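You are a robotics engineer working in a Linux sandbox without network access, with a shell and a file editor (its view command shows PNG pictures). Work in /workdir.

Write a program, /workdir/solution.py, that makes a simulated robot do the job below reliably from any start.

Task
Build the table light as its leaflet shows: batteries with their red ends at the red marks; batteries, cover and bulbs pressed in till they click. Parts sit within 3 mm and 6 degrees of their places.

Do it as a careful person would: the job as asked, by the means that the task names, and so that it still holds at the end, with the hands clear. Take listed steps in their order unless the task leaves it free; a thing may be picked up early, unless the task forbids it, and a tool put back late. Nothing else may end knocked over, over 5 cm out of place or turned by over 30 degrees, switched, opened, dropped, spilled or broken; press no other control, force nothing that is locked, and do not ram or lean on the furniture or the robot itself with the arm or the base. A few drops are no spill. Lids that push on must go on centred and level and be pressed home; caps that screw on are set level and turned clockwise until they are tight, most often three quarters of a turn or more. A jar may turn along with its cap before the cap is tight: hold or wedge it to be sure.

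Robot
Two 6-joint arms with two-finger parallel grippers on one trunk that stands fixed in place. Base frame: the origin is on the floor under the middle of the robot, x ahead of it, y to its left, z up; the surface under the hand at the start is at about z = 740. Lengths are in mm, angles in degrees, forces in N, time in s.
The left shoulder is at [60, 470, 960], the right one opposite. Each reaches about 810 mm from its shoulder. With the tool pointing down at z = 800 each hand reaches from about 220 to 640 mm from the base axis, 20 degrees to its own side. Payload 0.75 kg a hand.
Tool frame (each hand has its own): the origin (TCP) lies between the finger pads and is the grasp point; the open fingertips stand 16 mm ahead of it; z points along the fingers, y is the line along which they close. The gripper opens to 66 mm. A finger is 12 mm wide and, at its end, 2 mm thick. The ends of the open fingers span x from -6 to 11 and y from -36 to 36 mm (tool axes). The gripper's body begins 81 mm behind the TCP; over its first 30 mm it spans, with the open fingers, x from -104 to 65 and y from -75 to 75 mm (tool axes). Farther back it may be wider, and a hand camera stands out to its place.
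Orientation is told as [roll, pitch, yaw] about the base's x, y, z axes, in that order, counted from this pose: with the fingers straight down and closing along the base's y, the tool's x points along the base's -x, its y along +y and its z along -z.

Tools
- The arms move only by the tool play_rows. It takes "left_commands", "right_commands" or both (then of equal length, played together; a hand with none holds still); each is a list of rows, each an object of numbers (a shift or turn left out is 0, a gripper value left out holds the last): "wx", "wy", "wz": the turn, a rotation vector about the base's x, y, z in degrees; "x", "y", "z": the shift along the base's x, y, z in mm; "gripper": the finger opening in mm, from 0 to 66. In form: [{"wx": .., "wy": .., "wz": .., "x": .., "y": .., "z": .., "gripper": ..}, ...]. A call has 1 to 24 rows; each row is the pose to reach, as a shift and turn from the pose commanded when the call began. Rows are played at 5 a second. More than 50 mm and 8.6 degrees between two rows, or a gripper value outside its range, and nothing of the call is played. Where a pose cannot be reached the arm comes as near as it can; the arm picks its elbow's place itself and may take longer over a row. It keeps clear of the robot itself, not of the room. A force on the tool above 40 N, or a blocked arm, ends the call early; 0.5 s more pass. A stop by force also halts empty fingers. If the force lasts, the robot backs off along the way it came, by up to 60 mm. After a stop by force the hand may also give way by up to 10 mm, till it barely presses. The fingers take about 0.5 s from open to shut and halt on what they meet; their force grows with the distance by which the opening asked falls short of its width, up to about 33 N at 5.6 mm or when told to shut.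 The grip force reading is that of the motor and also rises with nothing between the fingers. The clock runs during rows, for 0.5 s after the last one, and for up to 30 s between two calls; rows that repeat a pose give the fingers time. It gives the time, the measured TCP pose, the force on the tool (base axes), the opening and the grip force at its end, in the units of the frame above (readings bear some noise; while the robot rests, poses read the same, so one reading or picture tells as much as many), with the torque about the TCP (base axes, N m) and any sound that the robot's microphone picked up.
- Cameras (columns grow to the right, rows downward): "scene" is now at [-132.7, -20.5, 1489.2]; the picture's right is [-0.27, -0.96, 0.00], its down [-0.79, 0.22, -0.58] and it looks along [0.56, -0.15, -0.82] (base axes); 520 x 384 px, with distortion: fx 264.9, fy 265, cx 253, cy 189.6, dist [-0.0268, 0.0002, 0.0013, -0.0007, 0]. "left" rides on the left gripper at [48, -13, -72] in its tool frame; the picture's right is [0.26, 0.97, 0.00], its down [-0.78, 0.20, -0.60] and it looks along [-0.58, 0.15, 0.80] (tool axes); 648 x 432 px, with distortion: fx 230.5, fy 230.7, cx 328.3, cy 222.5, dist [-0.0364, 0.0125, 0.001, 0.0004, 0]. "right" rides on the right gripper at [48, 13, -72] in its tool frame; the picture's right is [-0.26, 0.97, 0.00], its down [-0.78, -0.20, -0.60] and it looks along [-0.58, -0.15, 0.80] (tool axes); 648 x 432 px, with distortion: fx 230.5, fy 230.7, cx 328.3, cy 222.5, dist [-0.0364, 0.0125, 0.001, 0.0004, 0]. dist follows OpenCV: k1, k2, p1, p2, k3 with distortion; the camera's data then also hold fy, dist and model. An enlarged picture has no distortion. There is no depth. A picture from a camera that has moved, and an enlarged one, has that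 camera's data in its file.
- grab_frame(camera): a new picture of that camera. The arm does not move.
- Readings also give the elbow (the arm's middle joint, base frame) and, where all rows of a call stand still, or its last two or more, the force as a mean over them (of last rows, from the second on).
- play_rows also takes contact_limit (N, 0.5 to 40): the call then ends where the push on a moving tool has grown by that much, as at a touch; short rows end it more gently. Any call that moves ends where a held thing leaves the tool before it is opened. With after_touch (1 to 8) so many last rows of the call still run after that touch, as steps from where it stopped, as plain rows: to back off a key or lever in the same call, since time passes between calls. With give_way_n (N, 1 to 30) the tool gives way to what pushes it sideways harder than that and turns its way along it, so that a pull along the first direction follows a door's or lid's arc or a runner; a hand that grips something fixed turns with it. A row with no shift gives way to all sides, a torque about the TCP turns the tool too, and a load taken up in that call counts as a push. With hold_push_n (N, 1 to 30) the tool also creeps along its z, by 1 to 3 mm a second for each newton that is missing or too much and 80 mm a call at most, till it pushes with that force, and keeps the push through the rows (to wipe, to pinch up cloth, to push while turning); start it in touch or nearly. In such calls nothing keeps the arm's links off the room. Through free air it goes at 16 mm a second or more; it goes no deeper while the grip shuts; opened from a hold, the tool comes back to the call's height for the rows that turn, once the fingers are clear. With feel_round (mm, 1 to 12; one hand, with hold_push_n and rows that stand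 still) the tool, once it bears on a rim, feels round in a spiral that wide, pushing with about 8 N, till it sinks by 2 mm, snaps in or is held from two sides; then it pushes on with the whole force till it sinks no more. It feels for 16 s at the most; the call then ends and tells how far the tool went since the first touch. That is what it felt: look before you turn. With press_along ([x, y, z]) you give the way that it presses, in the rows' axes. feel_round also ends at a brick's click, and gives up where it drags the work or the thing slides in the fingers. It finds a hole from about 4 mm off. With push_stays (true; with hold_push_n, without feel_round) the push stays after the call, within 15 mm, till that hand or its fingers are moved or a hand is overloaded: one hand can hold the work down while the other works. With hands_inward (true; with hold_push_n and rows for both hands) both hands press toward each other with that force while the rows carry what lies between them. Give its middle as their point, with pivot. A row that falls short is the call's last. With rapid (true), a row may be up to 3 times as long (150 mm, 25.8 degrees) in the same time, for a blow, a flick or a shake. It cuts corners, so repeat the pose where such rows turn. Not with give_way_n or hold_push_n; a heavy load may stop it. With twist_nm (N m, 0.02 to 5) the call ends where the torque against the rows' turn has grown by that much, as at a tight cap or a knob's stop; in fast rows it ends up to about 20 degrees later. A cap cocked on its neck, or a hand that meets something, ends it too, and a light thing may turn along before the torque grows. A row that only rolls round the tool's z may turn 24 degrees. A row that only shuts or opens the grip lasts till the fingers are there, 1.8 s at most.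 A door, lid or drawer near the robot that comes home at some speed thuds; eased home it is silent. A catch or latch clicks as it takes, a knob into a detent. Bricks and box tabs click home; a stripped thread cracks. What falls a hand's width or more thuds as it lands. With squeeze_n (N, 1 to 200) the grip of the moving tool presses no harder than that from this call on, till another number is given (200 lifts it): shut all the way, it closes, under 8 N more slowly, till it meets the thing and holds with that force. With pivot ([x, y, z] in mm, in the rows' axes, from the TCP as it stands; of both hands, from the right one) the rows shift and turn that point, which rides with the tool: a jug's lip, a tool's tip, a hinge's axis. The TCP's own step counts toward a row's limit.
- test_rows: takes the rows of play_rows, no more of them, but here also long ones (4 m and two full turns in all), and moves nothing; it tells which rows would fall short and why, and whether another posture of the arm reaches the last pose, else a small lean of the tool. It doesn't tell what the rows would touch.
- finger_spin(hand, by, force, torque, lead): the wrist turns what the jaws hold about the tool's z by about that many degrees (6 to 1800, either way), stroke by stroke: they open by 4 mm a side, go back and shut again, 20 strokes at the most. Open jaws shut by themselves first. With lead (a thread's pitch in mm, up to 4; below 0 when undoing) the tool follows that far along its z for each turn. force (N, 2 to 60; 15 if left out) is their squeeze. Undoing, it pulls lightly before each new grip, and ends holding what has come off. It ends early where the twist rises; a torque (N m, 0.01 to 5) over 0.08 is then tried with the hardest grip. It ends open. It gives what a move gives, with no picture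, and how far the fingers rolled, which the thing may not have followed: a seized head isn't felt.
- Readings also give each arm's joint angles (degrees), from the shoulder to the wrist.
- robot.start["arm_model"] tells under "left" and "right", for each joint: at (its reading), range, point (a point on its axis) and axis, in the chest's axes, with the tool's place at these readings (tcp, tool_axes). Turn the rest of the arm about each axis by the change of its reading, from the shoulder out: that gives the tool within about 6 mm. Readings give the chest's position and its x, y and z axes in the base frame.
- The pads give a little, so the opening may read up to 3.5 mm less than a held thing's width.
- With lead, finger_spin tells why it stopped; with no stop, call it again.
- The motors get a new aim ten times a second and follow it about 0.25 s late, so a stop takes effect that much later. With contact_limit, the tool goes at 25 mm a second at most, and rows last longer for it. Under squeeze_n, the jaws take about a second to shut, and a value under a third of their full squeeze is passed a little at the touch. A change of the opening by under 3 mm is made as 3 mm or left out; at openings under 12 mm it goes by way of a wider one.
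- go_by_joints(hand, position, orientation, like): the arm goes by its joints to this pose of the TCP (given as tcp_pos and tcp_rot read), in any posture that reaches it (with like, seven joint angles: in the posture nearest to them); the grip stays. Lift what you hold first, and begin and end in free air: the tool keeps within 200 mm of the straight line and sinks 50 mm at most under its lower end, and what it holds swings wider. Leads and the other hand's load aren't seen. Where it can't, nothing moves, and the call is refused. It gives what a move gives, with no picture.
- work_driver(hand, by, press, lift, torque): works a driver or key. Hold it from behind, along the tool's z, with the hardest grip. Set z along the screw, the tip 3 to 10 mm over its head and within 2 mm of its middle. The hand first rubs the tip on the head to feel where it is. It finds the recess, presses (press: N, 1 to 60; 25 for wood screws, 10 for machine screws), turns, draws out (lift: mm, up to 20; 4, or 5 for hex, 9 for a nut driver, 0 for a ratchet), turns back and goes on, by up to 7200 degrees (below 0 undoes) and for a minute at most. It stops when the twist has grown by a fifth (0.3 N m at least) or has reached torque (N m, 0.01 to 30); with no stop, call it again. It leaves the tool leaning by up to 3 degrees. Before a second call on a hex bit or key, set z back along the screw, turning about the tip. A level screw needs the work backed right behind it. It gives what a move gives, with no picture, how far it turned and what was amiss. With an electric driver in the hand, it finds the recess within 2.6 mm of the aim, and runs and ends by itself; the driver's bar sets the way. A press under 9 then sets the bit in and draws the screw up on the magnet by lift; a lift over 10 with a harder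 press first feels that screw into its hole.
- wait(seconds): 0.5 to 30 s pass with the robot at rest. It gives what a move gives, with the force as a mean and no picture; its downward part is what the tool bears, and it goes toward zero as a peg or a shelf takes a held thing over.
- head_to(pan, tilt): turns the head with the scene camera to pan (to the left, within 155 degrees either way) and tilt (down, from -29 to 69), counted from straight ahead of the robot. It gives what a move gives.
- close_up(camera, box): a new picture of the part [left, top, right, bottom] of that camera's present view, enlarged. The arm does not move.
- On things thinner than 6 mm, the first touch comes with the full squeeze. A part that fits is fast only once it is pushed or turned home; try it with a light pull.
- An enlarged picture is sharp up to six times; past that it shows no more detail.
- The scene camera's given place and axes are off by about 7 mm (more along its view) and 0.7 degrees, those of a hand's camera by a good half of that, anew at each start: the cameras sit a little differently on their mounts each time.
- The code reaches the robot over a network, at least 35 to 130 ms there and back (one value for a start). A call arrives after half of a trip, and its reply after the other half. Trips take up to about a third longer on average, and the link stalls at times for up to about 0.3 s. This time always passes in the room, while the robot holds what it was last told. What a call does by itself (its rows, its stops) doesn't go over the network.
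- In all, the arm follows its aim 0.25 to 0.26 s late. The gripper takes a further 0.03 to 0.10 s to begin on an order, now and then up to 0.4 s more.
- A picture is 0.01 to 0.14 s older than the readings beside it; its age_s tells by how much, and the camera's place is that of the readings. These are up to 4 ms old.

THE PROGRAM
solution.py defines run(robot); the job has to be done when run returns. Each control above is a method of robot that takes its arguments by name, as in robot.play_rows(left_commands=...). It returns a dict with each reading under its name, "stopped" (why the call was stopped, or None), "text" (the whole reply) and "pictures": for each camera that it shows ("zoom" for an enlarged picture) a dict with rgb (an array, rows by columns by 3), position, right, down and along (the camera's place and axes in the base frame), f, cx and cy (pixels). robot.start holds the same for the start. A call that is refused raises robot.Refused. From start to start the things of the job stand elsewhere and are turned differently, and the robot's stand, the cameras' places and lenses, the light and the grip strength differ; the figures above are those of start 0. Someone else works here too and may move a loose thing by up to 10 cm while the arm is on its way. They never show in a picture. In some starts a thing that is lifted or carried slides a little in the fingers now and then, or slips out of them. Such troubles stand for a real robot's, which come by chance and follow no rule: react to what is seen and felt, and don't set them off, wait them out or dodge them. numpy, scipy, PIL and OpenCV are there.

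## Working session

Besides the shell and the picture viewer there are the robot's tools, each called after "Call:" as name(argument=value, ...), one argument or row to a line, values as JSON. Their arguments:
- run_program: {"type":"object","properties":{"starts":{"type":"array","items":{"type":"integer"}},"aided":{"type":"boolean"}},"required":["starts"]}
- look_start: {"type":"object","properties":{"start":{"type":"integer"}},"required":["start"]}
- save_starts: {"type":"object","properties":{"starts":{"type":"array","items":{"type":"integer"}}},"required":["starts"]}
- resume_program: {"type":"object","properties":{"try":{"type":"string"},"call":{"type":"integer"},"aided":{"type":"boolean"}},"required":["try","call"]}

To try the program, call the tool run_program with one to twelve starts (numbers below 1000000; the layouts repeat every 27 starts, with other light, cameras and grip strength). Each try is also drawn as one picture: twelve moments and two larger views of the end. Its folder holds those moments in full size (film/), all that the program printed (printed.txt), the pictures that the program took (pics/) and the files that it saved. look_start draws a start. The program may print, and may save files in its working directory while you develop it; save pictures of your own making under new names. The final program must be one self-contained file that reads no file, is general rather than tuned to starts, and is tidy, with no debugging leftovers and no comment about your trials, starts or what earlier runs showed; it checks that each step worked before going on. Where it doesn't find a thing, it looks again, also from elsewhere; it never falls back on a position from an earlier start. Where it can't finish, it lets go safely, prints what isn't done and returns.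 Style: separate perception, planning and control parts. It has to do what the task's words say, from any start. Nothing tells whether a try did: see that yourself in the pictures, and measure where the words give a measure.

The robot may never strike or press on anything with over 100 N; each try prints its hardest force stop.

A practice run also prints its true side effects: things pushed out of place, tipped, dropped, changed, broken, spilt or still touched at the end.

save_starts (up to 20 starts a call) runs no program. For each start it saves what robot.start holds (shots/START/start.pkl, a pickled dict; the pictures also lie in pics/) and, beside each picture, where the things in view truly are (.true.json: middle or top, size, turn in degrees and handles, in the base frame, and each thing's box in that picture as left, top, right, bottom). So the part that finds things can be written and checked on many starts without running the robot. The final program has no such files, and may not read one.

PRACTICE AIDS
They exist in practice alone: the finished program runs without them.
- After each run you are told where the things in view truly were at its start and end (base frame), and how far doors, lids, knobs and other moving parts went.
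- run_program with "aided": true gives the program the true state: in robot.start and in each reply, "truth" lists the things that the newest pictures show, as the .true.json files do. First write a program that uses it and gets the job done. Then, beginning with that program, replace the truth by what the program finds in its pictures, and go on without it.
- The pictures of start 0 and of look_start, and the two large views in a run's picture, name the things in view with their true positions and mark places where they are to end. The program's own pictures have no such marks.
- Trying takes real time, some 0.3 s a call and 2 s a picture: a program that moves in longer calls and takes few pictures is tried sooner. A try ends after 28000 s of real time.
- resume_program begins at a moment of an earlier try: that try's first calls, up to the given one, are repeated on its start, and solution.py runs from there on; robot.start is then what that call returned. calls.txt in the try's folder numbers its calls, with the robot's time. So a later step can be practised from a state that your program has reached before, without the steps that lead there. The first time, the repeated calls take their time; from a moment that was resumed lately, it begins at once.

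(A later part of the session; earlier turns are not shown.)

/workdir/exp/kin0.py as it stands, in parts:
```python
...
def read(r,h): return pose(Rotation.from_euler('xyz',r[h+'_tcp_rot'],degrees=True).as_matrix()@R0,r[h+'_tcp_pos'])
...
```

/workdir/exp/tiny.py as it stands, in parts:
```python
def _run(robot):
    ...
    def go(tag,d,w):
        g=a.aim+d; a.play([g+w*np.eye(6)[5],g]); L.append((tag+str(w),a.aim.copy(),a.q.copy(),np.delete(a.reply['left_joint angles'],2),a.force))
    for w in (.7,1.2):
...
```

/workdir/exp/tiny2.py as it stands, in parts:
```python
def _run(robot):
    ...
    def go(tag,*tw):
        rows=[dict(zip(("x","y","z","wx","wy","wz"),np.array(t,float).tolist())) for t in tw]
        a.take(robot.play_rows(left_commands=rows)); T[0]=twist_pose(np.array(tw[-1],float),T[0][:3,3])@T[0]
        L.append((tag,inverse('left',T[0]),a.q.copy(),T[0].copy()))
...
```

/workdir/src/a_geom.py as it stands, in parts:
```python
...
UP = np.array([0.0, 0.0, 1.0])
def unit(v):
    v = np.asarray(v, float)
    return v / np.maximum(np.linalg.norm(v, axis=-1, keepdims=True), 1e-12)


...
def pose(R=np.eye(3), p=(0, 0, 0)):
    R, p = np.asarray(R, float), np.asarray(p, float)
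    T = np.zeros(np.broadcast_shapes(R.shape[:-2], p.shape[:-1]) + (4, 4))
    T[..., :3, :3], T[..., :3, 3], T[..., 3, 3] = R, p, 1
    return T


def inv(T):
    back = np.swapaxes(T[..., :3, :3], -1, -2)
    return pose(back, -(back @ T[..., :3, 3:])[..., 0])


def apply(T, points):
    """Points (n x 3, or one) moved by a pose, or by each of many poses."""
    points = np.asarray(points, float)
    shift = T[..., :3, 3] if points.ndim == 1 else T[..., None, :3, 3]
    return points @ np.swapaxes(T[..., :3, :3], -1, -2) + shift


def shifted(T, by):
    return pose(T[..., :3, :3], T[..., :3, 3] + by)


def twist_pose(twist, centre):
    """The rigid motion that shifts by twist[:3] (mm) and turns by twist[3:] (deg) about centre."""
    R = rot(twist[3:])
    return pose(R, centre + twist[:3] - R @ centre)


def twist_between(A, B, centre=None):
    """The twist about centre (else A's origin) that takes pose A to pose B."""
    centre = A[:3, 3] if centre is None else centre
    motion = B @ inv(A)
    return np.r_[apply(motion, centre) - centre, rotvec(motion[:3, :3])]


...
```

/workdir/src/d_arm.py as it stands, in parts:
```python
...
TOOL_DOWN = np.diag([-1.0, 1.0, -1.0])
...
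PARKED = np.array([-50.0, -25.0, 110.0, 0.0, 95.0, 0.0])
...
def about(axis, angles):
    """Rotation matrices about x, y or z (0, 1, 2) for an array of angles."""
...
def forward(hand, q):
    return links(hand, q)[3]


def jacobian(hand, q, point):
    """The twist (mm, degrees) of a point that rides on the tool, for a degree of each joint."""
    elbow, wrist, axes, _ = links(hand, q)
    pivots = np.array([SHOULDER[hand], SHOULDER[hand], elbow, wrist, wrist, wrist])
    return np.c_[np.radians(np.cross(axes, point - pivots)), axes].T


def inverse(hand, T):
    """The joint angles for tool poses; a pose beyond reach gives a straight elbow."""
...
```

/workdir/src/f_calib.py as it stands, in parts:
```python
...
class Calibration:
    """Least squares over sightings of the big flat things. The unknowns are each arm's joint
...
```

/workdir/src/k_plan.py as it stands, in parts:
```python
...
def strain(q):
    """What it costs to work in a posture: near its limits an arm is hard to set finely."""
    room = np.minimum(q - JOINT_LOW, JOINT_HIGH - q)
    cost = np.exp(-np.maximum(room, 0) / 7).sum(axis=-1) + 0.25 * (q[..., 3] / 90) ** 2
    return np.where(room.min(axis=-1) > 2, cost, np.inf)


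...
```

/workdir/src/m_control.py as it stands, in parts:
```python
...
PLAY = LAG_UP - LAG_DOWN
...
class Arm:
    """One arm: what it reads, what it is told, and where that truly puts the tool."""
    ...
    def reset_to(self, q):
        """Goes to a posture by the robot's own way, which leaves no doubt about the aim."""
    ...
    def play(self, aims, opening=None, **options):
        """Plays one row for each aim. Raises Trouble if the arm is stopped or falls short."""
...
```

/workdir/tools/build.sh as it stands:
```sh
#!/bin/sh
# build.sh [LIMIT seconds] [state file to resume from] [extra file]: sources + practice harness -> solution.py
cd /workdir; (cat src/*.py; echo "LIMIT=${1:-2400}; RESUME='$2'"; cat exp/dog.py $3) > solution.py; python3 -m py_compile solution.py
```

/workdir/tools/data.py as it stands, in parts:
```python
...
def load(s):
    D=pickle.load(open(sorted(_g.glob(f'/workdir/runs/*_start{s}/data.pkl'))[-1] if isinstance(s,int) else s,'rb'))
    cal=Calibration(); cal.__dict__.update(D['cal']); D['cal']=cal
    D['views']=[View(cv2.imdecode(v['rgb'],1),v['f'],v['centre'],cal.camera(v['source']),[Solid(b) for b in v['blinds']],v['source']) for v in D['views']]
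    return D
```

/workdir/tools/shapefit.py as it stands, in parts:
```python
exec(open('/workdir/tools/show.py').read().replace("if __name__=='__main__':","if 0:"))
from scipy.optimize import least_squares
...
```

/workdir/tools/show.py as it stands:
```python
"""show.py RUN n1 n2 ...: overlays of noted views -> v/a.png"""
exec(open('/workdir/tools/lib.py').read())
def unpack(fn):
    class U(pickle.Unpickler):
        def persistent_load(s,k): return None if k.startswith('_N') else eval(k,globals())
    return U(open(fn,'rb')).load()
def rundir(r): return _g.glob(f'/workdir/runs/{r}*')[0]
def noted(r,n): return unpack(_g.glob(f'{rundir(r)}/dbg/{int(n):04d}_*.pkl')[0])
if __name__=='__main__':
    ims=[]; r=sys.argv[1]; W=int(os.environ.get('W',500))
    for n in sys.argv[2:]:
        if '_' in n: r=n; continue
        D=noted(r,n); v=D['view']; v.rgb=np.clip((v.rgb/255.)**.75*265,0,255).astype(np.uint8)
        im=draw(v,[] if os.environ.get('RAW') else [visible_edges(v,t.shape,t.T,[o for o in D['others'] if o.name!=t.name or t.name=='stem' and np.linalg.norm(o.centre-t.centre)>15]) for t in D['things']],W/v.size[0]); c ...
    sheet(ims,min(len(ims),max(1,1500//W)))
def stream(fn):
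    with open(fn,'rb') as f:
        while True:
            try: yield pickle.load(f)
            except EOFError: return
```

```bash
cd /workdir && cat runs/020_start8/log.txt; cat > /tmp/t6.py <<'E'
exec(open('/workdir/tools/show.py').read().replace("__name__=='__main__'","False"))
np.set_printoptions(precision=2,suppress=True,linewidth=250,formatter={'float':lambda x:f'{x:5.2f}' if abs(x)>1e-9 else '    .'})
D=[(n,d) for n,tag,d in stream(rundir(sys.argv[1])+'/dbg/data.pkl') if tag=='~creep']
for n,d in D[int(sys.argv[2]):int(sys.argv[3])]: print(n,'da',d['da'],'dq',d['dq'],'lag',d['aim']+d['da']-d['q']-d['dq'],'err',d['dq']-d['pred'],'left',d['left'])
C=list(stream(rundir(sys.argv[1])+'/dbg/calls.pkl')); 
if len(sys.argv)>4: print(C[-2][3]['left_joint angles'],len(C[-1][2]['left_commands']),C[-1][3]['text'])
E
python3 /tmp/t6.py 020 0 48 1
```

```text
7 c9 12s T q=[23 11.0 115 37 48 -89] e=[0.2 1.3 1.2 1.2 1.0 0.9 0.8] z=[16.8 9.1 8.2 4.0 3.8 4.3 -3.8] rot=[-0.3 0.1 -0.4]
14 c17 24s T q=[50 53 37 4.0 96 -147] e=[4.0 0.5 0.4 1.1 1.0 0.6 0.5] z=[13.6 13.3 8.5 4.0 3.9 4.1 -2.8] rot=[0.0 0.0 0.5]
21 c25 35s T q=[19.0 11.0 107 17.0 58 -80] e=[1.3 1.7 0.7 0.9 1.3 1.4 1.3] z=[16.8 9.6 7.8 7.5 5.9 1.7 -2.9] rot=[0.1 -0.1 -0.3]
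28 c33 46s T q=[46 31 80 29 54 -67] e=[7.0 1.6 1.0 0.4 0.6 0.9 0.8] z=[13.7 12.1 5.8 3.9 3.7 -0.1 -3.7] rot=[0.5 0.5 1.2]
35 c41 56s T q=[30 28 81 4.0 76 -145] e=[2.5 1.4 0.2 0.1 0.2 1.3 0.6] z=[18.5 10.3 9.1 4.5 3.6 0.9 -3.0] rot=[-0.1 -0.3 -0.5]
42 c49 67s T q=[43 33 74 -1.0 71 14.0] e=[0.4 0.5 0.3 0.4 0.6 1.0 1.7] z=[17.7 10.6 7.8 5.2 5.1 3.9 -5.4] rot=[0.6 0.5 0.4]
49 c57 77s T q=[32 50 52 47 87 -103] e=[1.3 0.9 0.5 0.5 0.5 0.6 1.0] z=[17.4 7.6 6.0 5.5 3.0 2.9 -2.8] rot=[0.5 0.7 -0.4]
56 c65 88s T q=[17.0 17.0 112 48 67 -123] e=[0.8 0.2 0.7 1.3 1.2 0.7 0.7] z=[18.5 10.9 8.6 4.9 1.2 0.8 -3.5] rot=[-0.3 0.5 0.5]
63 c73 100s T q=[43 23 103 -59 54 109] e=[1.7 1.4 1.8 1.1 0.4 0.1 0.1] z=[16.8 10.5 8.0 4.7 1.6 1.4 -3.2] rot=[0.4 0.3 0.4]
70 c81 111s T q=[34 27 82 -0.0 72 133] e=[2.4 0.5 0.2 0.4 0.4 0.8 0.9] z=[19.5 10.1 7.3 3.3 3.3 3.1 -3.3] rot=[0.1 -0.5 0.1]
77 c89 120s T q=[34 29 78 -8.0 82 138] e=[0.5 0.3 0.2 0.7 0.5 0.4 0.4] z=[17.7 9.1 9.1 4.5 2.9 1.9 -3.3] rot=[0.2 0.0 -0.1]
84 c97 132s T q=[48 56 34 -26 95 101] e=[6.2 2.1 0.5 0.4 1.2 0.6 1.4] z=[14.6 9.0 8.4 7.6 3.4 3.2 -6.2] rot=[-0.8 -0.0 1.0]
91 c105 142s T q=[37 19.0 103 -43 39 76] e=[2.3 1.9 1.0 0.7 1.2 1.0 1.2] z=[19.0 9.5 7.9 7.8 4.8 4.3 -2.6] rot=[-0.1 -0.1 -0.6]
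98 c113 154s T q=[68 31 90 -49 70 113] e=[1.9 2.1 1.3 1.3 0.8 0.3 0.5] z=[17.7 8.0 6.9 4.1 3.5 1.8 -3.5] rot=[0.4 0.3 0.6]
105 c121 166s T q=[25 40 63 24 83 -104] e=[3.0 1.1 0.8 0.5 0.8 0.3 0.7] z=[18.2 8.5 8.0 5.5 2.4 2.2 -3.1] rot=[0.1 0.5 -0.3]
112 c129 180s T q=[35 24 94 -11.0 90 161] e=[1.7 0.4 1.0 0.3 0.6 0.5 0.3] z=[19.4 8.2 5.4 6.3 2.3 2.1 -4.0] rot=[0.4 0.4 0.1]
119 c137 190s T q=[39 16.0 99 -3.0 68 133] e=[4.5 0.5 0.4 0.7 0.2 0.3 0.9] z=[16.8 11.2 8.5 6.2 6.4 6.5 -3.6] rot=[0.3 -0.3 -0.4]
126 c145 202s T q=[48 24 91 -22 69 103] e=[1.6 1.4 0.6 1.5 1.6 0.8 1.6] z=[17.3 8.2 6.3 5.4 5.4 2.5 0.4] rot=[0.3 0.5 0.5]
133 c153 212s T q=[21 29 86 37 56 -85] e=[1.5 2.6 0.8 0.6 0.1 0.5 0.8] z=[18.4 9.4 7.1 4.3 2.1 2.2 -2.8] rot=[0.2 0.9 -0.5]
1 da [-0.01  0.97 -0.57  0.20 -0.32 -0.32] dq [ 0.00  1.13  0.03  0.23 -0.12 -0.83] lag [-0.19 -0.49 -0.62  0.17  0.01  0.00] err [ 0.01  0.32  0.04  0.08  0.15 -0.61] left [-1.27 -0.01 -1.87]
2 da [ 0.19  0.37  0.02  0.19 -0.41 -0.14] dq [ 0.02  0.14  0.02  0.17 -0.16 -0.09] lag [-0.02 -0.26 -0.62  0.19 -0.25 -0.05] err [ 0.02 -0.20  0.02 -0.00  0.25 -0.09] left [-1.07 -0.46  1.24]
3 da [-0.39  0.61 -0.01  0.31 -0.29 -0.81] dq [-0.33  0.70 -0.05  0.34 -0.28 -0.96] lag [-0.07 -0.36 -0.58  0.17 -0.25  0.09] err [-0.20  0.10 -0.05  0.03 -0.00 -0.18] left [ 0.92  0.84 -0.46]
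4 da [ 0.59 -0.72 -0.08 -0.42  0.35  1.15] dq [ 0.08 -0.02  0.03 -0.19  0.18  0.51] lag [ 0.43 -1.06 -0.68 -0.06 -0.09  0.73] err [-0.07 -0.02  0.03 -0.16  0.17  0.01] left [-0.39  0.93  0.83]
5 da [ 0.16  0.28  0.28  0.28 -0.54 -0.30] dq [ 0.20 -0.01 -0.06  0.09 -0.37 -0.02] lag [ 0.40 -0.76 -0.34  0.13 -0.25  0.45] err [ 0.05 -0.01 -0.06  0.07 -0.13 -0.02] left [ 0.64 -0.63  2.33]
6 da [-0.58  0.96  1.70  1.45 -1.82 -2.68] dq [-0.01  0.49  1.34  1.45 -1.83 -2.13] lag [-0.18 -0.29  0.02  0.14 -0.24 -0.10] err [ 0.10  0.02 -0.00  0.10 -0.01  0.10] left [-0.54 -0.65  0.16]
8 da [ 0.93  0.35 -0.59  0.07  0.17  0.95] dq [ 0.41 -0.17  0.39  0.09 -0.15  0.33] lag [ 0.25 -2.25 -0.20  0.00 -0.22  0.32] err [-0.01 -0.17  0.39  0.09 -0.15  0.09] left [-0.48  0.08  2.26]
9 da [-0.53 -0.69  2.33 -0.06 -1.60 -0.66] dq [ 0.02 -0.38  1.63 -0.04 -1.41  0.01] lag [-0.29 -2.56  0.50 -0.01 -0.41 -0.35] err [ 0.04 -0.19  0.12 -0.04  0.03  0.05] left [-0.41 -0.07  1.46]
10 da [-0.05  0.05  0.73 -0.01 -0.77 -0.11] dq [-0.09 -0.50  1.82 -0.03 -1.36 -0.17] lag [-0.26 -2.01 -0.60  0.01  0.19 -0.29] err [-0.06 -0.50  1.09 -0.03 -0.61 -0.10] left [-0.17  1.08 -0.54]
11 da [ 0.55 -0.17  0.44  0.04 -0.31  0.53] dq [ 0.12 -0.09  0.18 -0.04 -0.16  0.01] lag [ 0.17 -2.10 -0.34  0.09  0.04  0.23] err [ 0.09 -0.09  0.18 -0.05  0.07  0.01] left [-0.92  0.37  0.86]
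12 da [-0.54  0.17  0.09 -0.04 -0.22 -0.56] dq [-0.00  0.01 -0.07  0.00 -0.05  0.00] lag [-0.37 -1.94 -0.17  0.05 -0.13 -0.33] err [ 0.03  0.01 -0.08  0.00  0.18  0.03] left [-0.59  0.04  2.05]
13 da [-0.08 -0.17  1.75 -0.02 -1.57 -0.19] dq [-0.09 -0.05  1.41 -0.02 -1.48 -0.11] lag [-0.36 -2.07  0.17  0.05 -0.23 -0.41] err [-0.04 -0.05 -0.14 -0.02  0.13  0.05] left [ 0.39  0.25  1.15]
15 da [-0.61  0.98 -0.74  0.08 -0.07 -0.69] dq [-0.03  1.06 -0.01  0.22 -0.23 -0.98] lag [-0.43 -0.25 -0.87  0.25  0.12 -0.46] err [ 0.14  0.29  0.00  0.17 -0.17 -0.34] left [-0.33 -1.62 -1.44]
16 da [-0.32  0.27 -0.16  0.04 -0.02 -0.35] dq [-0.34  0.29 -0.02  0.08 -0.05 -0.43] lag [-0.41 -0.26 -1.01  0.20  0.14 -0.38] err [-0.10  0.05 -0.01  0.07 -0.04 -0.09] left [ 0.69  0.28  0.76]
17 da [ 0.10 -0.48 -0.01 -0.09  0.45  0.26] dq [-0.06  0.04  0.01  0.02  0.26 -0.06] lag [-0.25 -0.78 -1.03  0.09  0.32 -0.06] err [-0.06  0.04  0.01  0.02  0.12 -0.06] left [-0.30  0.80  2.96]
18 da [-0.04  0.84 -0.26  0.10 -0.55 -0.23] dq [ 0.02  0.31 -0.12 -0.05 -0.29  0.07] lag [-0.31 -0.25 -1.17  0.24  0.07 -0.37] err [ 0.02  0.00 -0.09 -0.05 -0.02  0.07] left [ 1.16  0.54  2.86]
19 da [ 0.62 -1.02  1.87  0.10 -0.98  0.33] dq [ 0.08 -0.05  0.97  0.12 -0.95 -0.01] lag [ 0.23 -1.22 -0.26  0.22  0.04 -0.02] err [-0.08 -0.02  0.20  0.05  0.03 -0.01] left [-1.13  0.84 -0.34]
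20 da [ 0.08  1.06  1.09  0.38 -2.07 -0.66] dq [ 0.06  0.18  0.79  0.34 -1.94 -0.27] lag [ 0.25 -0.34  0.03  0.27 -0.09 -0.41] err [-0.01  0.12 -0.33 -0.00  0.13 -0.02] left [ 1.27 -0.36  1.06]
22 da [ 1.28  0.60 -0.01 -0.14 -1.11  0.95] dq [ 0.91 -0.02  0.45  0.03 -1.33  0.33] lag [ 0.13 -0.58 -0.11  0.33 -0.16  0.07] err [ 0.10 -0.47  0.44  0.03 -0.24  0.07] left [-1.55  0.34  1.11]
23 da [-0.00  0.83 -0.13  0.24 -0.62 -0.42] dq [-0.01  0.67  0.05  0.08 -0.42 -0.06] lag [ 0.13 -0.42 -0.29  0.49 -0.35 -0.29] err [-0.01  0.08  0.05  0.03  0.12 -0.06] left [-0.98  0.19 -1.21]
24 da [-0.00  0.18  0.12  0.10 -0.26 -0.18] dq [-0.01  0.23 -0.01  0.06 -0.26  0.03] lag [ 0.15 -0.47 -0.16  0.53 -0.35 -0.50] err [-0.01  0.07 -0.01 -0.03 -0.01  0.04] left [-0.28 -0.21 -0.61]
25 da [-0.00  0.12 -0.07  0.02 -0.05 -0.04] dq [-0.00  0.04 -0.01  0.10 -0.07 -0.06] lag [ 0.15 -0.40 -0.22  0.45 -0.32 -0.47] err [-0.00 -0.06 -0.01  0.08 -0.03 -0.05] left [-0.19 -0.57  0.70]
26 da [-0.01  0.18 -0.14  0.02 -0.03 -0.03] dq [ 0.03  0.42 -0.03  0.04 -0.01  0.02] lag [ 0.11 -0.64 -0.33  0.43 -0.34 -0.52] err [ 0.03  0.25 -0.02  0.04  0.01  0.03] left [-0.78 -0.50 -2.12]
27 da [ 0.00  0.42 -0.17  0.09 -0.22 -0.15] dq [ 0.00  0.36  0.06  0.03 -0.24 -0.10] lag [ 0.12 -0.58 -0.56  0.48 -0.33 -0.57] err [-0.00 -0.04  0.07 -0.02 -0.04 -0.03] left [-0.64 -0.41  0.28]
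29 da [-0.78  0.94 -0.75 -0.06 -0.13 -0.78] dq [-0.16  1.02 -0.01 -0.00 -0.37 -0.61] lag [-0.29 -0.45 -0.65  0.07 -0.00 -0.56] err [ 0.11  0.21 -0.00 -0.00 -0.27  0.06] left [ 0.22 -1.43 -0.66]
30 da [-0.15 -0.92  0.97 -0.01 -0.04 -0.15] dq [-0.15  0.02  0.22  0.03 -0.03 -0.08] lag [-0.29 -1.39  0.10  0.03 -0.01 -0.63] err [-0.01  0.02  0.09  0.03 -0.03  0.06] left [-0.22  0.02  2.14]
31 da [ 0.36  0.43  0.86  0.05 -1.31  0.27] dq [ 0.01  0.01  0.89  0.00 -1.27 -0.03] lag [ 0.06 -0.97  0.07  0.07 -0.04 -0.33] err [ 0.01  0.01  0.02  0.00 -0.03 -0.03] left [-0.10 -0.09  0.04]
32 da [-0.09  0.12  0.32  0.00 -0.43 -0.12] dq [ 0.02  0.03  0.12 -0.04 -0.23  0.02] lag [-0.05 -0.88  0.27  0.11 -0.25 -0.46] err [ 0.02  0.03 -0.18 -0.04  0.20  0.02] left [ 0.06 -0.19  0.64]
33 da [-0.08  0.10  0.32  0.00 -0.41 -0.11] dq [-0.03 -0.09  0.69  0.01 -0.59  0.02] lag [-0.10 -0.69 -0.10  0.10 -0.07 -0.59] err [-0.03 -0.09  0.37  0.01 -0.18  0.03] left [-1.05  0.71 -1.07]
34 da [ 0.22  0.86 -0.31  0.03 -0.57  0.17] dq [ 0.01  0.48 -0.03  0.02 -0.61 -0.02] lag [ 0.11 -0.31 -0.38  0.10 -0.02 -0.40] err [ 0.01 -0.11 -0.03  0.02 -0.07 -0.02] left [ 0.54 -0.35  1.03]
36 da [ 0.05  0.83 -0.51 -0.00 -0.32  0.06] dq [ 0.02  0.78  0.04 -0.02 -0.49  0.02] lag [ 0.25 -0.63 -0.20  0.10 -0.37  0.27] err [-0.01  0.15  0.04 -0.02 -0.20 -0.01] left [ 0.50 -0.04 -0.45]
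37 da [ 0.04  0.26 -0.16 -0.00 -0.09  0.04] dq [ 0.02  0.31  0.00  0.04 -0.12  0.11] lag [ 0.27 -0.68 -0.36  0.06 -0.34  0.19] err [ 0.01  0.06  0.03  0.04 -0.07  0.10] left [ 0.18 -0.27  0.75]
38 da [-0.05  0.23 -0.14  0.00 -0.09 -0.05] dq [ 0.04  0.33 -0.06 -0.01  0.01  0.04] lag [ 0.17 -0.78 -0.44  0.07 -0.45  0.11] err [ 0.04  0.12 -0.04 -0.01  0.08  0.04] left [-0.25 -0.33  0.65]
39 da [ 0.00  0.07 -0.02 -0.00 -0.05  0.00] dq [ 0.02  0.04 -0.05  0.00  0.01  0.01] lag [ 0.16 -0.75 -0.41  0.07 -0.51  0.10] err [ 0.01  0.01 -0.04  0.00  0.05  0.01] left [-0.25 -0.53  2.06]
40 da [-0.08  0.18 -0.08  0.00 -0.10 -0.08] dq [ 0.01  0.13  0.00 -0.02 -0.21  0.01] lag [ 0.07 -0.71 -0.49  0.09 -0.40  0.01] err [ 0.01 -0.02  0.03 -0.02 -0.13  0.01] left [ 0.19 -0.96  1.85]
41 da [-0.12 -0.56  2.40  0.00 -1.84 -0.10] dq [-0.01 -0.02  1.90 -0.03 -1.98 -0.06] lag [-0.03 -1.24  0.01  0.12 -0.27 -0.03] err [ 0.01 -0.02  0.39 -0.03 -0.15 -0.06] left [-1.44  0.91 -1.45]
43 da [-0.59  0.82 -0.13 -0.07 -0.05 -0.90] dq [-0.10  0.97  0.12 -0.00 -0.09 -0.94] lag [-0.25 -0.87  0.01  0.43 -0.29 -0.49] err [-0.00  0.36  0.12 -0.00 -0.06 -0.10] left [-0.86  0.18 -3.39]
44 da [ 0.20  0.07  0.10  0.03 -0.26  0.02] dq [ 0.02  0.14  0.04  0.02 -0.26 -0.04] lag [-0.06 -0.94  0.07  0.44 -0.29 -0.44] err [ 0.02  0.11  0.04  0.02 -0.03 -0.04] left [-0.42 -0.34 -0.99]
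45 da [-0.25  0.16 -0.14 -0.04  0.17 -0.18] dq [-0.01  0.07 -0.04 -0.01  0.05 -0.02] lag [-0.31 -0.85 -0.03  0.41 -0.17 -0.60] err [ 0.05 -0.04 -0.04 -0.01  0.05  0.11] left [-0.45 -0.22  1.01]
46 da [-0.05  0.27  0.14  0.00 -0.24 -0.33] dq [-0.09  0.29 -0.06 -0.01 -0.09 -0.37] lag [-0.27 -0.87  0.17  0.42 -0.32 -0.55] err [-0.06  0.03 -0.07 -0.01  0.03 -0.09] left [ 0.48  0.25  0.00]
47 da [ 0.19 -0.33  0.12  0.02  0.00  0.27] dq [-0.01  0.02 -0.02  0.00 -0.01 -0.00] lag [-0.07 -1.22  0.31  0.45 -0.31 -0.28] err [-0.01  0.02 -0.06 -0.00 -0.01 -0.00] left [ 0.58  0.25  0.90]
48 da [-0.15  1.03 -0.57 -0.01 -0.20 -0.43] dq [-0.01  0.58  0.01  0.00 -0.31 -0.24] lag [-0.21 -0.76 -0.28  0.43 -0.20 -0.47] err [-0.01 -0.08  0.06  0.00 -0.14 -0.07] left [ 0.99  0.12  1.21]
50 da [-0.13  1.24 -0.72  0.10 -0.28 -0.49] dq [-0.11  1.18  0.02  0.16 -0.30 -0.59] lag [-0.54 -0.18 -0.67  0.57  0.34 -0.61] err [-0.01  0.15  0.04  0.08 -0.08 -0.17] left [ 0.10 -0.22 -0.12]
51 da [-0.03  0.42 -0.14  0.07 -0.17 -0.24] dq [-0.13  0.33  0.02  0.01 -0.10 -0.20] lag [-0.44 -0.09 -0.84  0.63  0.26 -0.65] err [-0.11 -0.07  0.04 -0.04  0.06  0.02] left [ 0.42  0.61  1.58]
52 da [ 0.52 -0.44  1.85  0.63 -1.25 -0.83] dq [ 0.03  0.07  1.00  0.99 -0.99 -1.15] lag [ 0.05 -0.61  0.01  0.27  0.01 -0.33] err [-0.03  0.07  0.10  0.40  0.25 -0.34] left [-1.10 -0.63  0.42]
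53 da [-0.38  0.81 -0.00  0.10 -0.31 -0.87] dq [ 0.01  0.52  0.06  0.10 -0.27 -0.87] lag [-0.33 -0.32 -0.05  0.28 -0.04 -0.32] err [ 0.01  0.23  0.06  0.08  0.04 -0.19] left [-1.03 -0.65 -1.78]
54 da [-0.29 -0.01 -0.00 -0.12  0.17 -0.15] dq [-0.22  0.05  0.02 -0.03  0.01 -0.12] lag [-0.40 -0.38 -0.07  0.18  0.12 -0.36] err [-0.06  0.05  0.02 -0.03  0.01 -0.00] left [-0.32  0.64 -1.18]
55 da [ 0.59  0.79 -0.42  0.36 -0.59  0.03] dq [-0.01  0.63  0.04  0.16 -0.36 -0.10] lag [ 0.21 -0.22 -0.53  0.38 -0.11 -0.23] err [-0.08 -0.09  0.04 -0.06  0.08 -0.10] left [-0.10  0.71  0.52]
[20.5, 29.7, 0.0, 85.1, 36.2, 57.6, -84.3] 11 time: 214.7
left_tcp_pos: [371.9, 14.9, 935.2]
left_tcp_rot: [2.1, -24.9, 23.5]
left_ft_force: [-4.3, 9.8, -0.9]
left_wrist_torque: [0.0, 0.05, -0.05]
left_width: 66.0
left_finger_force: 0.2
left_joint angles: [64.3, 43.6, 0.0, 50.2, -25.0, 87.8, 89.6]
left_elbow: [168.1, 245.1, 1136.1]
left hand out of reach, approached as far as the arm can: row 10 (row 10: the arm would meet the other arm; short by 6.0 mm and 4.0 degrees)
right_tcp_pos: [326.9, -133.5, 1005.4]
right_tcp_rot: [-0.9, 0.6, 0.1]
right_ft_force: [-1.1, -0.4, 0.3]
right_wrist_torque: [0.01, -0.01, -0.01]
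right_width: 66.0
right_finger_force: 0.0
right_joint angles: [51.6, 14.9, 0.0, 80.7, -0.1, 85.5, 51.5]
right_elbow: [144.0, -364.1, 1235.0]
left joints allow a turn about the tool's z of: [260.0, -80.0]
chest position: [0.0, 0.1, 960.0]
chest axes: [[1.0, 0.0, 0.0], [0.0, 1.0, 0.0], [0.0, 0.0, 1.0]]
head pan, tilt: [4.6, 57.9]
```

```bash
cd /workdir && cat > exp/noise.py <<'E'
def _run(robot):
    c=Calibration(); a=Arm(robot,'left',c); b=Arm(robot,'right',c); b.reset_to(PARKED); L=[]
    q0=np.array([30.,20,95,25,60,20])
    def rec(tag): L.append((tag,a.aim.copy(),a.q.copy(),a.reply['time']))
    T0=forward('left',q0); K=np.linalg.inv(jacobian('left',q0,T0[:3,3]))[:,:3]
    ds=unit(np.random.default_rng(0).normal(size=(3000,3))); ds=ds[ds[:,2]>-.2]; d=ds[np.abs(ds@K.T).min(1).argmax()]; print(d,K@d)
    def start(): a.reset_to(q0); a.play([inverse('left',shifted(T0,d*k)) for k in (8,16,24,24)]); rec('start')
    for tag,step,rows,n,opt in (('t1',1,[1,1],16,{}),('t3',3,[1,1],14,{}),('t6',6,[1,1],10,{}),('t3slow',3,np.r_[1:9,8]/8,12,{}),('t3cl',3,[1,1],12,dict(contact_limit=30)),('t3long',3,[1]*6,12,{})):
        start()
        for k in range(n):
            o=forward('left',a.aim); a.play([inverse('left',shifted(o,d*step*r)) for r in rows],**opt); rec(tag)
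    for tag,step,n in(('j.15',.15,16),('j.5',.5,12)):
        start()
        for k in range(n): a.reset_to(a.aim+step*np.sign(K@d)); rec(tag)
    start()
    for k in range(12): a.play([a.aim+.5*np.sign(K@d)]*2); rec('r.5')
    pickle.dump(L,open('L.pkl','wb'))
E
tools/build.sh 900 "" exp/noise.py && echo ok
```

```text
ok
```

Call:
run_program(
  starts=[8],
  aided=true,
)

```text
start 8: the program ran to its end; ended at 160 s after 135 calls; force stops 0; side effects: none; picture: runs/021_start8/film.png
truly, at the start (base frame, mm): table light base middle [356.0, 19.0, 761.0], turned -162.0 degrees; short stem middle [247.0, 172.0, 770.0], turned -43.0 degrees; red shade middle [224.0, -147.0, 764.0], turned -179.0 degrees; medium stem middle [432.0, 217.0, 765.0], turned -106.0 degrees; yellow shade middle [530.0, -211.0, 768.0], turned 111.0 degrees; tall stem middle [245.0, 407.0, 798.0], turned -180.0 degrees; green shade middle [404.0, -300.0, 768.0], turned 44.0 degrees; medium stem middle [221.0, 244.0, 780.0], turned 131.0 degrees; purple shade middle [474.0, -284.0, 768.0], turned -79.0 degrees; short stem middle [506.0, 298.0, 778.0], turned 163.0 degrees; blue shade middle [482.0, -117.0, 768.0], turned 89.0 degrees; push-in bulb middle [397.0, 431.0, 755.0], turned -102.0 degrees; push-in bulb middle [307.0, 171.0, 747.0], turned 174.0 degrees; push-in bulb middle [399.0, 318.0, 755.0], turned -131.0 degrees; push-in bulb middle [533.0, 345.0, 755.0], turned -5.0 degrees; battery middle [599.0, 331.0, 747.0], turned 108.0 degrees
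truly, at the end (base frame, mm): table light base middle [356.0, 19.0, 761.0], turned -162.0 degrees; short stem middle [247.0, 172.0, 770.0], turned -43.0 degrees; red shade middle [224.0, -147.0, 764.0], turned -179.0 degrees; medium stem middle [432.0, 217.0, 765.0], turned -106.0 degrees; yellow shade middle [530.0, -211.0, 768.0], turned 111.0 degrees; tall stem middle [245.0, 407.0, 798.0], turned -180.0 degrees; green shade middle [404.0, -300.0, 768.0], turned 44.0 degrees; medium stem middle [221.0, 244.0, 780.0], turned 131.0 degrees; purple shade middle [474.0, -284.0, 768.0], turned -79.0 degrees; short stem middle [506.0, 298.0, 778.0], turned 163.0 degrees; blue shade middle [482.0, -117.0, 768.0], turned 89.0 degrees; push-in bulb middle [397.0, 431.0, 755.0], turned -102.0 degrees; push-in bulb middle [307.0, 171.0, 747.0], turned 174.0 degrees; push-in bulb middle [399.0, 318.0, 755.0], turned -131.0 degrees; push-in bulb middle [533.0, 345.0, 755.0], turned -5.0 degrees; battery middle [599.0, 331.0, 747.0], turned 108.0 degrees
[ 0.38 -0.67  0.64] [ 0.05  0.06 -0.23 -0.04  0.13  0.13]
```

```bash
cd /workdir && cat > /tmp/t7.py <<'E'
exec(open('/workdir/tools/show.py').read().replace("__name__=='__main__'","False"))
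np.set_printoptions(precision=2,suppress=True,linewidth=250,formatter={'float':lambda x:f'{x:5.2f}' if abs(x)>1e-9 else '    .'})
L=pickle.load(open(rundir(sys.argv[1])+'/L.pkl','rb'))
import itertools
for tag,g in itertools.groupby(L,key=lambda l:l[0]):
    if tag=='start': continue
    g=list(g); lag=np.array([l[1]-l[2] for l in g]); t=np.arange(len(g)); A=np.c_[np.ones(len(g)),t]; res=lag-A@np.linalg.lstsq(A[2:],lag[2:],rcond=None)[0]
    tw=np.array([jacobian('left',l[2],forward('left',l[2])[:3,3])@r for l,r in zip(g,res)])
    print(tag,'dt',np.diff([l[3] for l in g]).mean().round(2),'mean',lag[2:].mean(0),'sd',res[2:].std(0),'cart',tw[2:].std(0))
    if tag in sys.argv[2:]:
        for r,w in zip(lag,tw): print('   ',r,w)
E
python3 /tmp/t7.py 021 t1 t3 j.15 j.5
```

```text
t1 dt 0.98 mean [ 0.21 -0.39 -1.13  0.12  0.19  0.29] sd [ 0.03  0.06  0.13  0.02  0.09  0.04] cart [ 0.39  0.22  0.35  0.01  0.04  0.04]
    [ 0.26 -0.22 -1.21  0.17  0.13  0.27] [-0.16 -0.02  0.11 -0.00  0.07 -0.05]
    [ 0.29 -0.32 -1.05  0.16  0.06  0.29] [-0.72  0.02 -0.08  0.02  0.06 -0.04]
    [ 0.25 -0.29 -1.12  0.15  0.02  0.23] [-0.08 -0.02 -0.08 -0.02 -0.03 -0.05]
    [ 0.24 -0.35 -1.00  0.15 -0.04  0.28] [-0.24  0.23 -0.27 -0.01 -0.02  0.04]
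    [ 0.27 -0.32 -1.11  0.11  0.03  0.36] [-0.09 -0.13 -0.16  0.02 -0.02  0.05]
    [ 0.20 -0.31 -1.30  0.10  0.18  0.36] [ 0.65 -0.08  0.63 -0.02 -0.06  0.05]
    [ 0.20 -0.29 -1.26  0.13  0.27  0.29] [ 0.18 -0.04  0.15  0.01  0.06 -0.02]
    [ 0.23 -0.41 -0.97  0.14  0.12  0.25] [-0.67  0.21 -0.45  0.03  0.06 -0.03]
    [ 0.18 -0.45 -1.08  0.14  0.26  0.26] [-0.33  0.36  0.26  0.01  0.06 -0.02]
    [ 0.24 -0.38 -1.21  0.11  0.22  0.31] [ 0.11 -0.39  0.26 -0.01 -0.04 -0.03]
    [ 0.15 -0.29 -1.26  0.13  0.28  0.23] [ 0.55  0.05 -0.33  0.01  0.03 -0.02]
    [ 0.19 -0.35 -1.34  0.10  0.37  0.34] [ 0.49 -0.31  0.37  0.00  0.01 -0.00]
    [ 0.22 -0.43 -1.12  0.13  0.25  0.29] [-0.18 -0.26 -0.12 -0.01  0.03 -0.01]
    [ 0.17 -0.42 -1.17  0.11  0.32  0.28] [ 0.17 -0.02 -0.12  0.01  0.03 -0.00]
    [ 0.21 -0.58 -0.85  0.12  0.10  0.22] [-0.68  0.12 -0.61  0.01 -0.03 -0.02]
    [ 0.14 -0.60 -1.04  0.10  0.26  0.31] [ 0.14  0.27  0.49 -0.03 -0.07  0.08]
t3 dt 0.98 mean [ 0.20 -0.25 -1.36  0.13  0.26  0.30] sd [ 0.03  0.03  0.07  0.03  0.05  0.04] cart [ 0.28  0.20  0.33  0.02  0.04  0.03]
    [ 0.18 -0.32 -1.21  0.16  0.20  0.33] [-0.09  0.02  0.00 -0.06 -0.01  0.11]
    [ 0.19 -0.31 -1.24  0.09  0.19  0.33] [ 0.10  0.12  0.05 -0.01 -0.06  0.08]
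    [ 0.19 -0.23 -1.35  0.12  0.32  0.29] [-0.01 -0.07 -0.09 -0.00  0.03 -0.01]
    [ 0.17 -0.25 -1.33  0.14  0.31  0.25] [ 0.07  0.14 -0.04 -0.02  0.02 -0.00]
    [ 0.19 -0.22 -1.36  0.13  0.26  0.29] [ 0.16 -0.05 -0.19 -0.01  0.00  0.02]
    [ 0.21 -0.26 -1.38  0.09  0.26  0.30] [ 0.15 -0.15  0.26 -0.01 -0.06 -0.01]
    [ 0.21 -0.29 -1.41  0.08  0.32  0.33] [ 0.15 -0.04  0.62 -0.00 -0.06 -0.00]
    [ 0.25 -0.28 -1.34  0.13  0.29  0.34] [-0.36 -0.23  0.17  0.00  0.03 -0.01]
    [ 0.22 -0.26 -1.28  0.09  0.16  0.28] [-0.07  0.07 -0.37  0.03 -0.05 -0.01]
    [ 0.14 -0.24 -1.25  0.16  0.17  0.28] [ 0.13  0.57 -0.62  0.01  0.04  0.08]
    [ 0.23 -0.29 -1.25  0.15  0.24  0.30] [-0.58  0.08 -0.26  0.03  0.07 -0.01]
    [ 0.24 -0.26 -1.43  0.11  0.35  0.38] [-0.28 -0.11  0.39  0.04  0.04 -0.01]
    [ 0.20 -0.24 -1.40  0.18  0.21  0.26] [ 0.12 -0.11  0.14 -0.06 -0.03 -0.02]
    [ 0.19 -0.16 -1.51  0.14  0.25  0.28] [ 0.52 -0.11  0.00 -0.02 -0.03 -0.01]
t6 dt 0.98 mean [ 0.29 -0.40 -1.18  0.14  0.16  0.37] sd [ 0.03  0.05  0.08  0.03  0.05  0.05] cart [ 0.27  0.20  0.34  0.02  0.04  0.03]
t3slow dt 2.38 mean [ 0.21 -0.28 -1.32  0.12  0.26  0.32] sd [ 0.03  0.05  0.10  0.03  0.08  0.06] cart [ 0.24  0.27  0.44  0.01  0.03  0.03]
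t3cl dt 0.98 mean [ 0.21 -0.29 -1.33  0.11  0.28  0.31] sd [ 0.03  0.05  0.07  0.02  0.07  0.05] cart [ 0.18  0.29  0.51  0.01  0.03  0.01]
t3long dt 1.78 mean [ 0.17 -0.28 -1.28  0.13  0.24  0.28] sd [ 0.04  0.09  0.18  0.02  0.11  0.08] cart [ 0.57  0.29  0.44  0.01  0.03  0.03]
j.15 dt 0.78 mean [ 0.31 -0.40 -1.00 -0.02  0.01  0.34] sd [ 0.07  0.11  0.16  0.11  0.19  0.12] cart [ 0.64  0.36  0.26  0.12  0.14  0.11]
    [ 0.26 -0.17 -1.33 -0.00  0.38  0.41] [ 0.76  0.20 -0.02  0.13  0.15  0.18]
    [ 0.36 -0.48 -0.89  0.00 -0.12  0.20] [ 0.07 -0.04  0.32 -0.01 -0.23  0.06]
    [ 0.36 -0.35 -0.99 -0.12  0.13  0.26] [-0.33  0.33 -0.43  0.19 -0.01 -0.06]
    [ 0.25 -0.30 -1.11  0.18  0.00  0.18] [ 0.78 -0.30  0.12 -0.14 -0.05  0.12]
    [ 0.38 -0.22 -1.25  0.00  0.18  0.34] [ 0.28 -0.72 -0.04  0.04  0.03 -0.01]
    [ 0.17 -0.22 -1.31  0.17  0.37  0.05] [ 0.78  0.15  0.40 -0.10  0.14 -0.11]
    [ 0.30 -0.65 -0.64  0.13 -0.36  0.16] [-0.22  0.13  0.45 -0.20 -0.24  0.10]
    [ 0.40 -0.52 -0.78 -0.10  0.23  0.32] [-1.92  0.52 -0.21  0.20  0.21 -0.18]
    [ 0.35 -0.44 -0.91 -0.16 -0.20  0.46] [ 0.28  0.11 -0.26  0.08 -0.18  0.11]
    [ 0.23 -0.46 -0.92  0.08 -0.08  0.18] [ 0.28  0.30  0.19 -0.12 -0.05 -0.00]
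    [ 0.37 -0.35 -1.03 -0.05  0.07  0.32] [-0.42 -0.30 -0.27  0.04  0.07 -0.14]
    [ 0.29 -0.43 -0.97  0.07 -0.04  0.49] [-0.03 -0.20  0.17 -0.10  0.08  0.16]
    [ 0.25 -0.30 -1.12 -0.06  0.24  0.59] [-0.03  0.40 -0.28  0.11  0.29  0.13]
    [ 0.41 -0.50 -0.92 -0.14 -0.24  0.51] [-0.04 -0.59  0.27 -0.03 -0.17  0.01]
    [ 0.36 -0.42 -1.00 -0.22 -0.10  0.54] [ 0.15 -0.08 -0.08  0.08 -0.07 -0.01]
    [ 0.25 -0.40 -1.02 -0.10 -0.06  0.30] [ 0.44  0.23 -0.04 -0.04 -0.03 -0.12]
j.5 dt 0.79 mean [ 0.27 -0.38 -1.11 -0.05  0.08  0.37] sd [ 0.07  0.10  0.12  0.14  0.13  0.20] cart [ 0.30  0.22  0.35  0.13  0.12  0.11]
    [ 0.30 -0.30 -1.16 -0.15  0.24  0.71] [-0.67  0.10 -0.59  0.17  0.33  0.17]
    [ 0.25 -0.35 -1.24 -0.08  0.25  0.29] [-0.07 -0.00  0.40  0.00  0.09 -0.14]
    [ 0.24 -0.55 -0.87  0.07 -0.18  0.18] [-0.29  0.03  0.29 -0.19 -0.10 -0.03]
    [ 0.25 -0.32 -1.24 -0.05  0.18  0.55] [ 0.18 -0.11  0.19  0.01  0.13  0.15]
    [ 0.24 -0.38 -1.04 -0.03 -0.07  0.10] [ 0.25  0.09 -0.31 -0.08 -0.11 -0.17]
    [ 0.25 -0.21 -1.29 -0.23  0.26  0.51] [ 0.41  0.40 -0.60  0.22  0.10  0.03]
    [ 0.43 -0.46 -1.07 -0.27  0.06  0.56] [-0.65 -0.43  0.30  0.15 -0.11 -0.05]
    [ 0.26 -0.23 -1.27 -0.07  0.27  0.61] [ 0.10 -0.04 -0.39  0.12  0.19  0.17]
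    [ 0.28 -0.44 -1.11 -0.11  0.11  0.24] [ 0.13  0.08  0.52 -0.01 -0.13 -0.15]
    [ 0.18 -0.38 -1.03  0.21  0.09  0.17] [-0.13  0.03 -0.06 -0.19  0.12  0.00]
    [ 0.37 -0.47 -1.02 -0.16 -0.02  0.60] [-0.21 -0.28  0.26  0.07 -0.15  0.12]
    [ 0.18 -0.33 -1.10  0.11  0.15  0.14] [ 0.21  0.22 -0.21 -0.10  0.06 -0.07]
r.5 dt 0.99 mean [ 0.31 -0.52 -0.92 -0.02  0.00  0.40] sd [ 0.08  0.10  0.17  0.13  0.21  0.15] cart [ 0.30  0.41  0.36  0.11  0.13  0.13]
```

```bash
cd /workdir
cat > tools/finesim.py <<'E'
exec(open('/workdir/tools/lib.py').read())
RANDOM=np.random.default_rng(0); rg=np.random.default_rng(5)
class Sim:
    def __init__(s,q):
        s.hand='left'; s.offsets=np.zeros(6); s.q=q.copy(); s.w=np.array([.55,1.55,1.1,.35,.35,.7])*np.exp(.22*rg.normal(size=6)); s.top=np.array([0,-1.1,-.6,0,0,0])+s.w/2+.15*rg.normal(size=6)
        s.slack=rg.choice([-1.,1.],6); s.aim=q+s.top-(1-s.slack)/2*s.w; s.rn=np.zeros(3); s.calls=0; s.sag=s.aim-q-s.slack*PLAY/2
    @property
    def tool(s): return forward('left',s.q)
    def play(s,aims):
        s.calls+=1; s.path=[s.q]; prev=None
        for a in aims:
            A,B=forward('left',s.aim),forward('left',a); tw=twist_between(A,B)
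            if np.linalg.norm(tw[3:])>.2: s.rn=.13*rg.normal(size=3)
            if np.linalg.norm(tw[:3])>.3 or not hasattr(s,'pn'): s.pn=.3*rg.normal(size=3)
            real=inverse('left',twist_pose(np.r_[s.pn,s.rn],B[:3,3])@B); old=getattr(s,'real',s.aim)
            for k in np.linspace(0,1,7)[1:]:
                r=old+k*(real-old); s.q=np.clip(s.q,r-s.top,r-s.top+s.w); s.path.append(s.q)
            s.slack=np.clip(s.slack+2*(a-s.aim)/PLAY,-1,1); s.aim=np.array(a); s.real=real
        s.q=s.q+.03*(s.real-s.q-s.top+s.w/2)/(s.w/2)*np.array([.5,.7,1,.5,.7,.7])+.015*rg.normal(size=6)
    def glide(s,T,step=10):
        twist=twist_between(s.tool,T); count=int(max(np.linalg.norm(twist[:3])/step,np.linalg.norm(twist[3:])/5))+1; slack,at,aims=s.slack,s.q,[]; sag=s.aim-s.q-s.slack*PLAY/2
        for k in range(1,count+1):
            q=inverse('left',twist_pose(twist*k/count,s.tool[:3,3])@s.tool); slack=np.clip(slack+(q-at)/.08,-1,1); aims.append(q+sag+slack*PLAY/2); at=q
        s.play(aims)
def scenes(n):
    r=np.random.default_rng(1)
    for k in range(n):
        for _ in range(1000):
            T=pose(about(2,r.uniform(0,360))@about(1,-r.uniform(0,55))@TOOL_DOWN,(r.uniform(270,520),r.uniform(-80,200),r.uniform(790,880)))
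            q=inverse('left',T)
            if strain(q)<.6: break
        yield T,apply(inv(T),T[:3,3]+8*T[:3,2]-r.uniform(10,70)*UP)
def test(f,n=150,**kw):
    E=[];C=[]
    for T,point in scenes(n):
        a=Sim(inverse('left',shifted(T,32*UP+2*rg.normal(size=3)))); goal=apply(T,point); z=goal[2]+.6*rg.normal(); play=a.play; cross=[]
        def watch(aims):
            play(aims); p=apply(forward('left',np.array(a.path)),point); i=np.flatnonzero(p[:,2]<z)
            if len(i) and not cross: i=max(i[0],1); k=(p[i-1,2]-z)/(p[i-1,2]-p[i,2]+1e-9); cross.append(np.linalg.norm((p[i-1]+k*(p[i]-p[i-1])-goal)[:2]))
        a.play=watch; f(a,T,point,goal,**kw); E.append(cross[0] if cross else 9); C.append(a.calls)
    E=np.array(E); print(f.__name__,kw,'med %.2f p80 %.2f p95 %.2f  <.5 %.2f <1 %.2f calls %.1f'%(np.median(E),*np.percentile(E,[80,95]),(E<.5).mean(),(E<1).mean(),np.mean(C)),flush=True)
class Play:
    def __init__(self, lag, slack, count=400):
        self.width = PLAY * np.exp(0.25 * RANDOM.normal(size=(count, 6)))
        self.top = lag + self.width * np.clip((1 - slack) / 2 + 0.2 * RANDOM.normal(size=(count, 6)), 0, 1) + 0.06*RANDOM.normal(size=(count,6))
    def follows(self, lag, count=None):
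        top=self.top[:count]
        return lag - np.clip(lag, top - self.width[:count], top)
    def learn(self, lag, moved, noise):
        self.top += 0.02 * RANDOM.standard_t(3, size=self.top.shape); self.width*=np.exp(.02*RANDOM.normal(size=self.top.shape))
        tries=lag+noise*RANDOM.normal(size=(8,*self.top.shape))
        weights = ((1 + ((self.follows(tries) - moved) / 0.07) ** 2) ** -3).sum(0)
        for j, weight in enumerate(weights.T):
            kept = RANDOM.choice(len(weight), len(weight), p=weight / weight.sum())
            self.top[:, j], self.width[:, j] = self.top[kept, j], self.width[kept, j]
def creep(a, play, point, goal, wz=.25, ahead=0):
    centre = apply(a.tool, point); origin=forward(a.hand,a.aim); weights=np.array([1,1,wz])
    J = jacobian(a.hand, a.q + a.offsets, centre)[:3]
    K = np.linalg.inv(jacobian(a.hand, a.aim, origin[:3,3]))[:, :3]
    miss = shift = goal - centre; noise=.3*RANDOM.normal(size=(24,3))@K.T
    for scatter in (5,2,.6,.2):
        shifts = shift + scatter * RANDOM.normal(size=(150,3)); shifts[0]=shift
        lag=(a.aim - a.q + shifts @ K.T)[:,None]
        moves = play.follows(lag+noise, 24)
        cost = (((miss - moves @ J.T) * weights)**2).sum(-1).mean(-1) + 0.0005*(shifts**2).sum(-1)
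        if ahead:
            more=play.follows(lag-moves-3*K[:,2],24)@J.T
            cost+=ahead*((more+3*UP)**2*[1,1,.05]).sum(-1).mean(-1)
        shift = shifts[cost.argmin()]
    n=int(np.linalg.norm(shift)/8)+1; q0=a.q
    a.play([inverse(a.hand,shifted(origin,shift*k/n)) for k in [*range(1,n+1),n]])
    play.learn(a.aim-q0,a.q-q0,.3*np.linalg.norm(K,axis=1))
    return apply(a.tool,point)-goal
def fixed(a,T,point,goal,hs=(11,7,4.5,3,2,-4),**kw):
    a.glide(shifted(T,18*UP)); p=Play(a.aim-a.q,a.slack)
    for h in hs: creep(a,p,point,goal+h*UP,**kw)
def accept(a,T,point,goal,tol=.4,top=3.5,low=2.,last=-3,**kw):
    a.glide(shifted(T,14*UP)); p=Play(a.aim-a.q,a.slack)
    for k in range(10):
        off=apply(a.tool,point)-goal
        if k>1 and off[2]<top and np.linalg.norm(off[:2])<tol+.04*k: break
        creep(a,p,point,goal+max(low,off[2]*.55)*UP,**kw)
    for k in range(3):
        if creep(a,p,point,goal+last*UP,**kw)[2]<1.5: break
if __name__=='__main__':
    for line in sys.argv[1:]: exec(line)
E
(python3 tools/finesim.py "test(fixed)" "test(fixed,ahead=.5)" "test(fixed,hs=(9,4,-4),ahead=.5)" & python3 tools/finesim.py "test(accept)" "test(accept,ahead=.5)" "test(accept,ahead=1,wz=.4)"; wait)
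```

```text
fixed {} med 0.66 p80 1.24 p95 2.40  <.5 0.39 <1 0.70 calls 7.0
accept {} med 0.45 p80 0.93 p95 1.72  <.5 0.57 <1 0.82 calls 7.8
fixed {'ahead': 0.5} med 0.66 p80 1.09 p95 1.82  <.5 0.30 <1 0.74 calls 7.0
accept {'ahead': 0.5} med 0.55 p80 1.02 p95 1.79  <.5 0.45 <1 0.79 calls 7.8
fixed {'hs': (9, 4, -4), 'ahead': 0.5} med 0.56 p80 0.96 p95 1.74  <.5 0.41 <1 0.82 calls 4.0
accept {'ahead': 1, 'wz': 0.4} med 0.52 p80 1.14 p95 2.11  <.5 0.48 <1 0.76 calls 7.4
```

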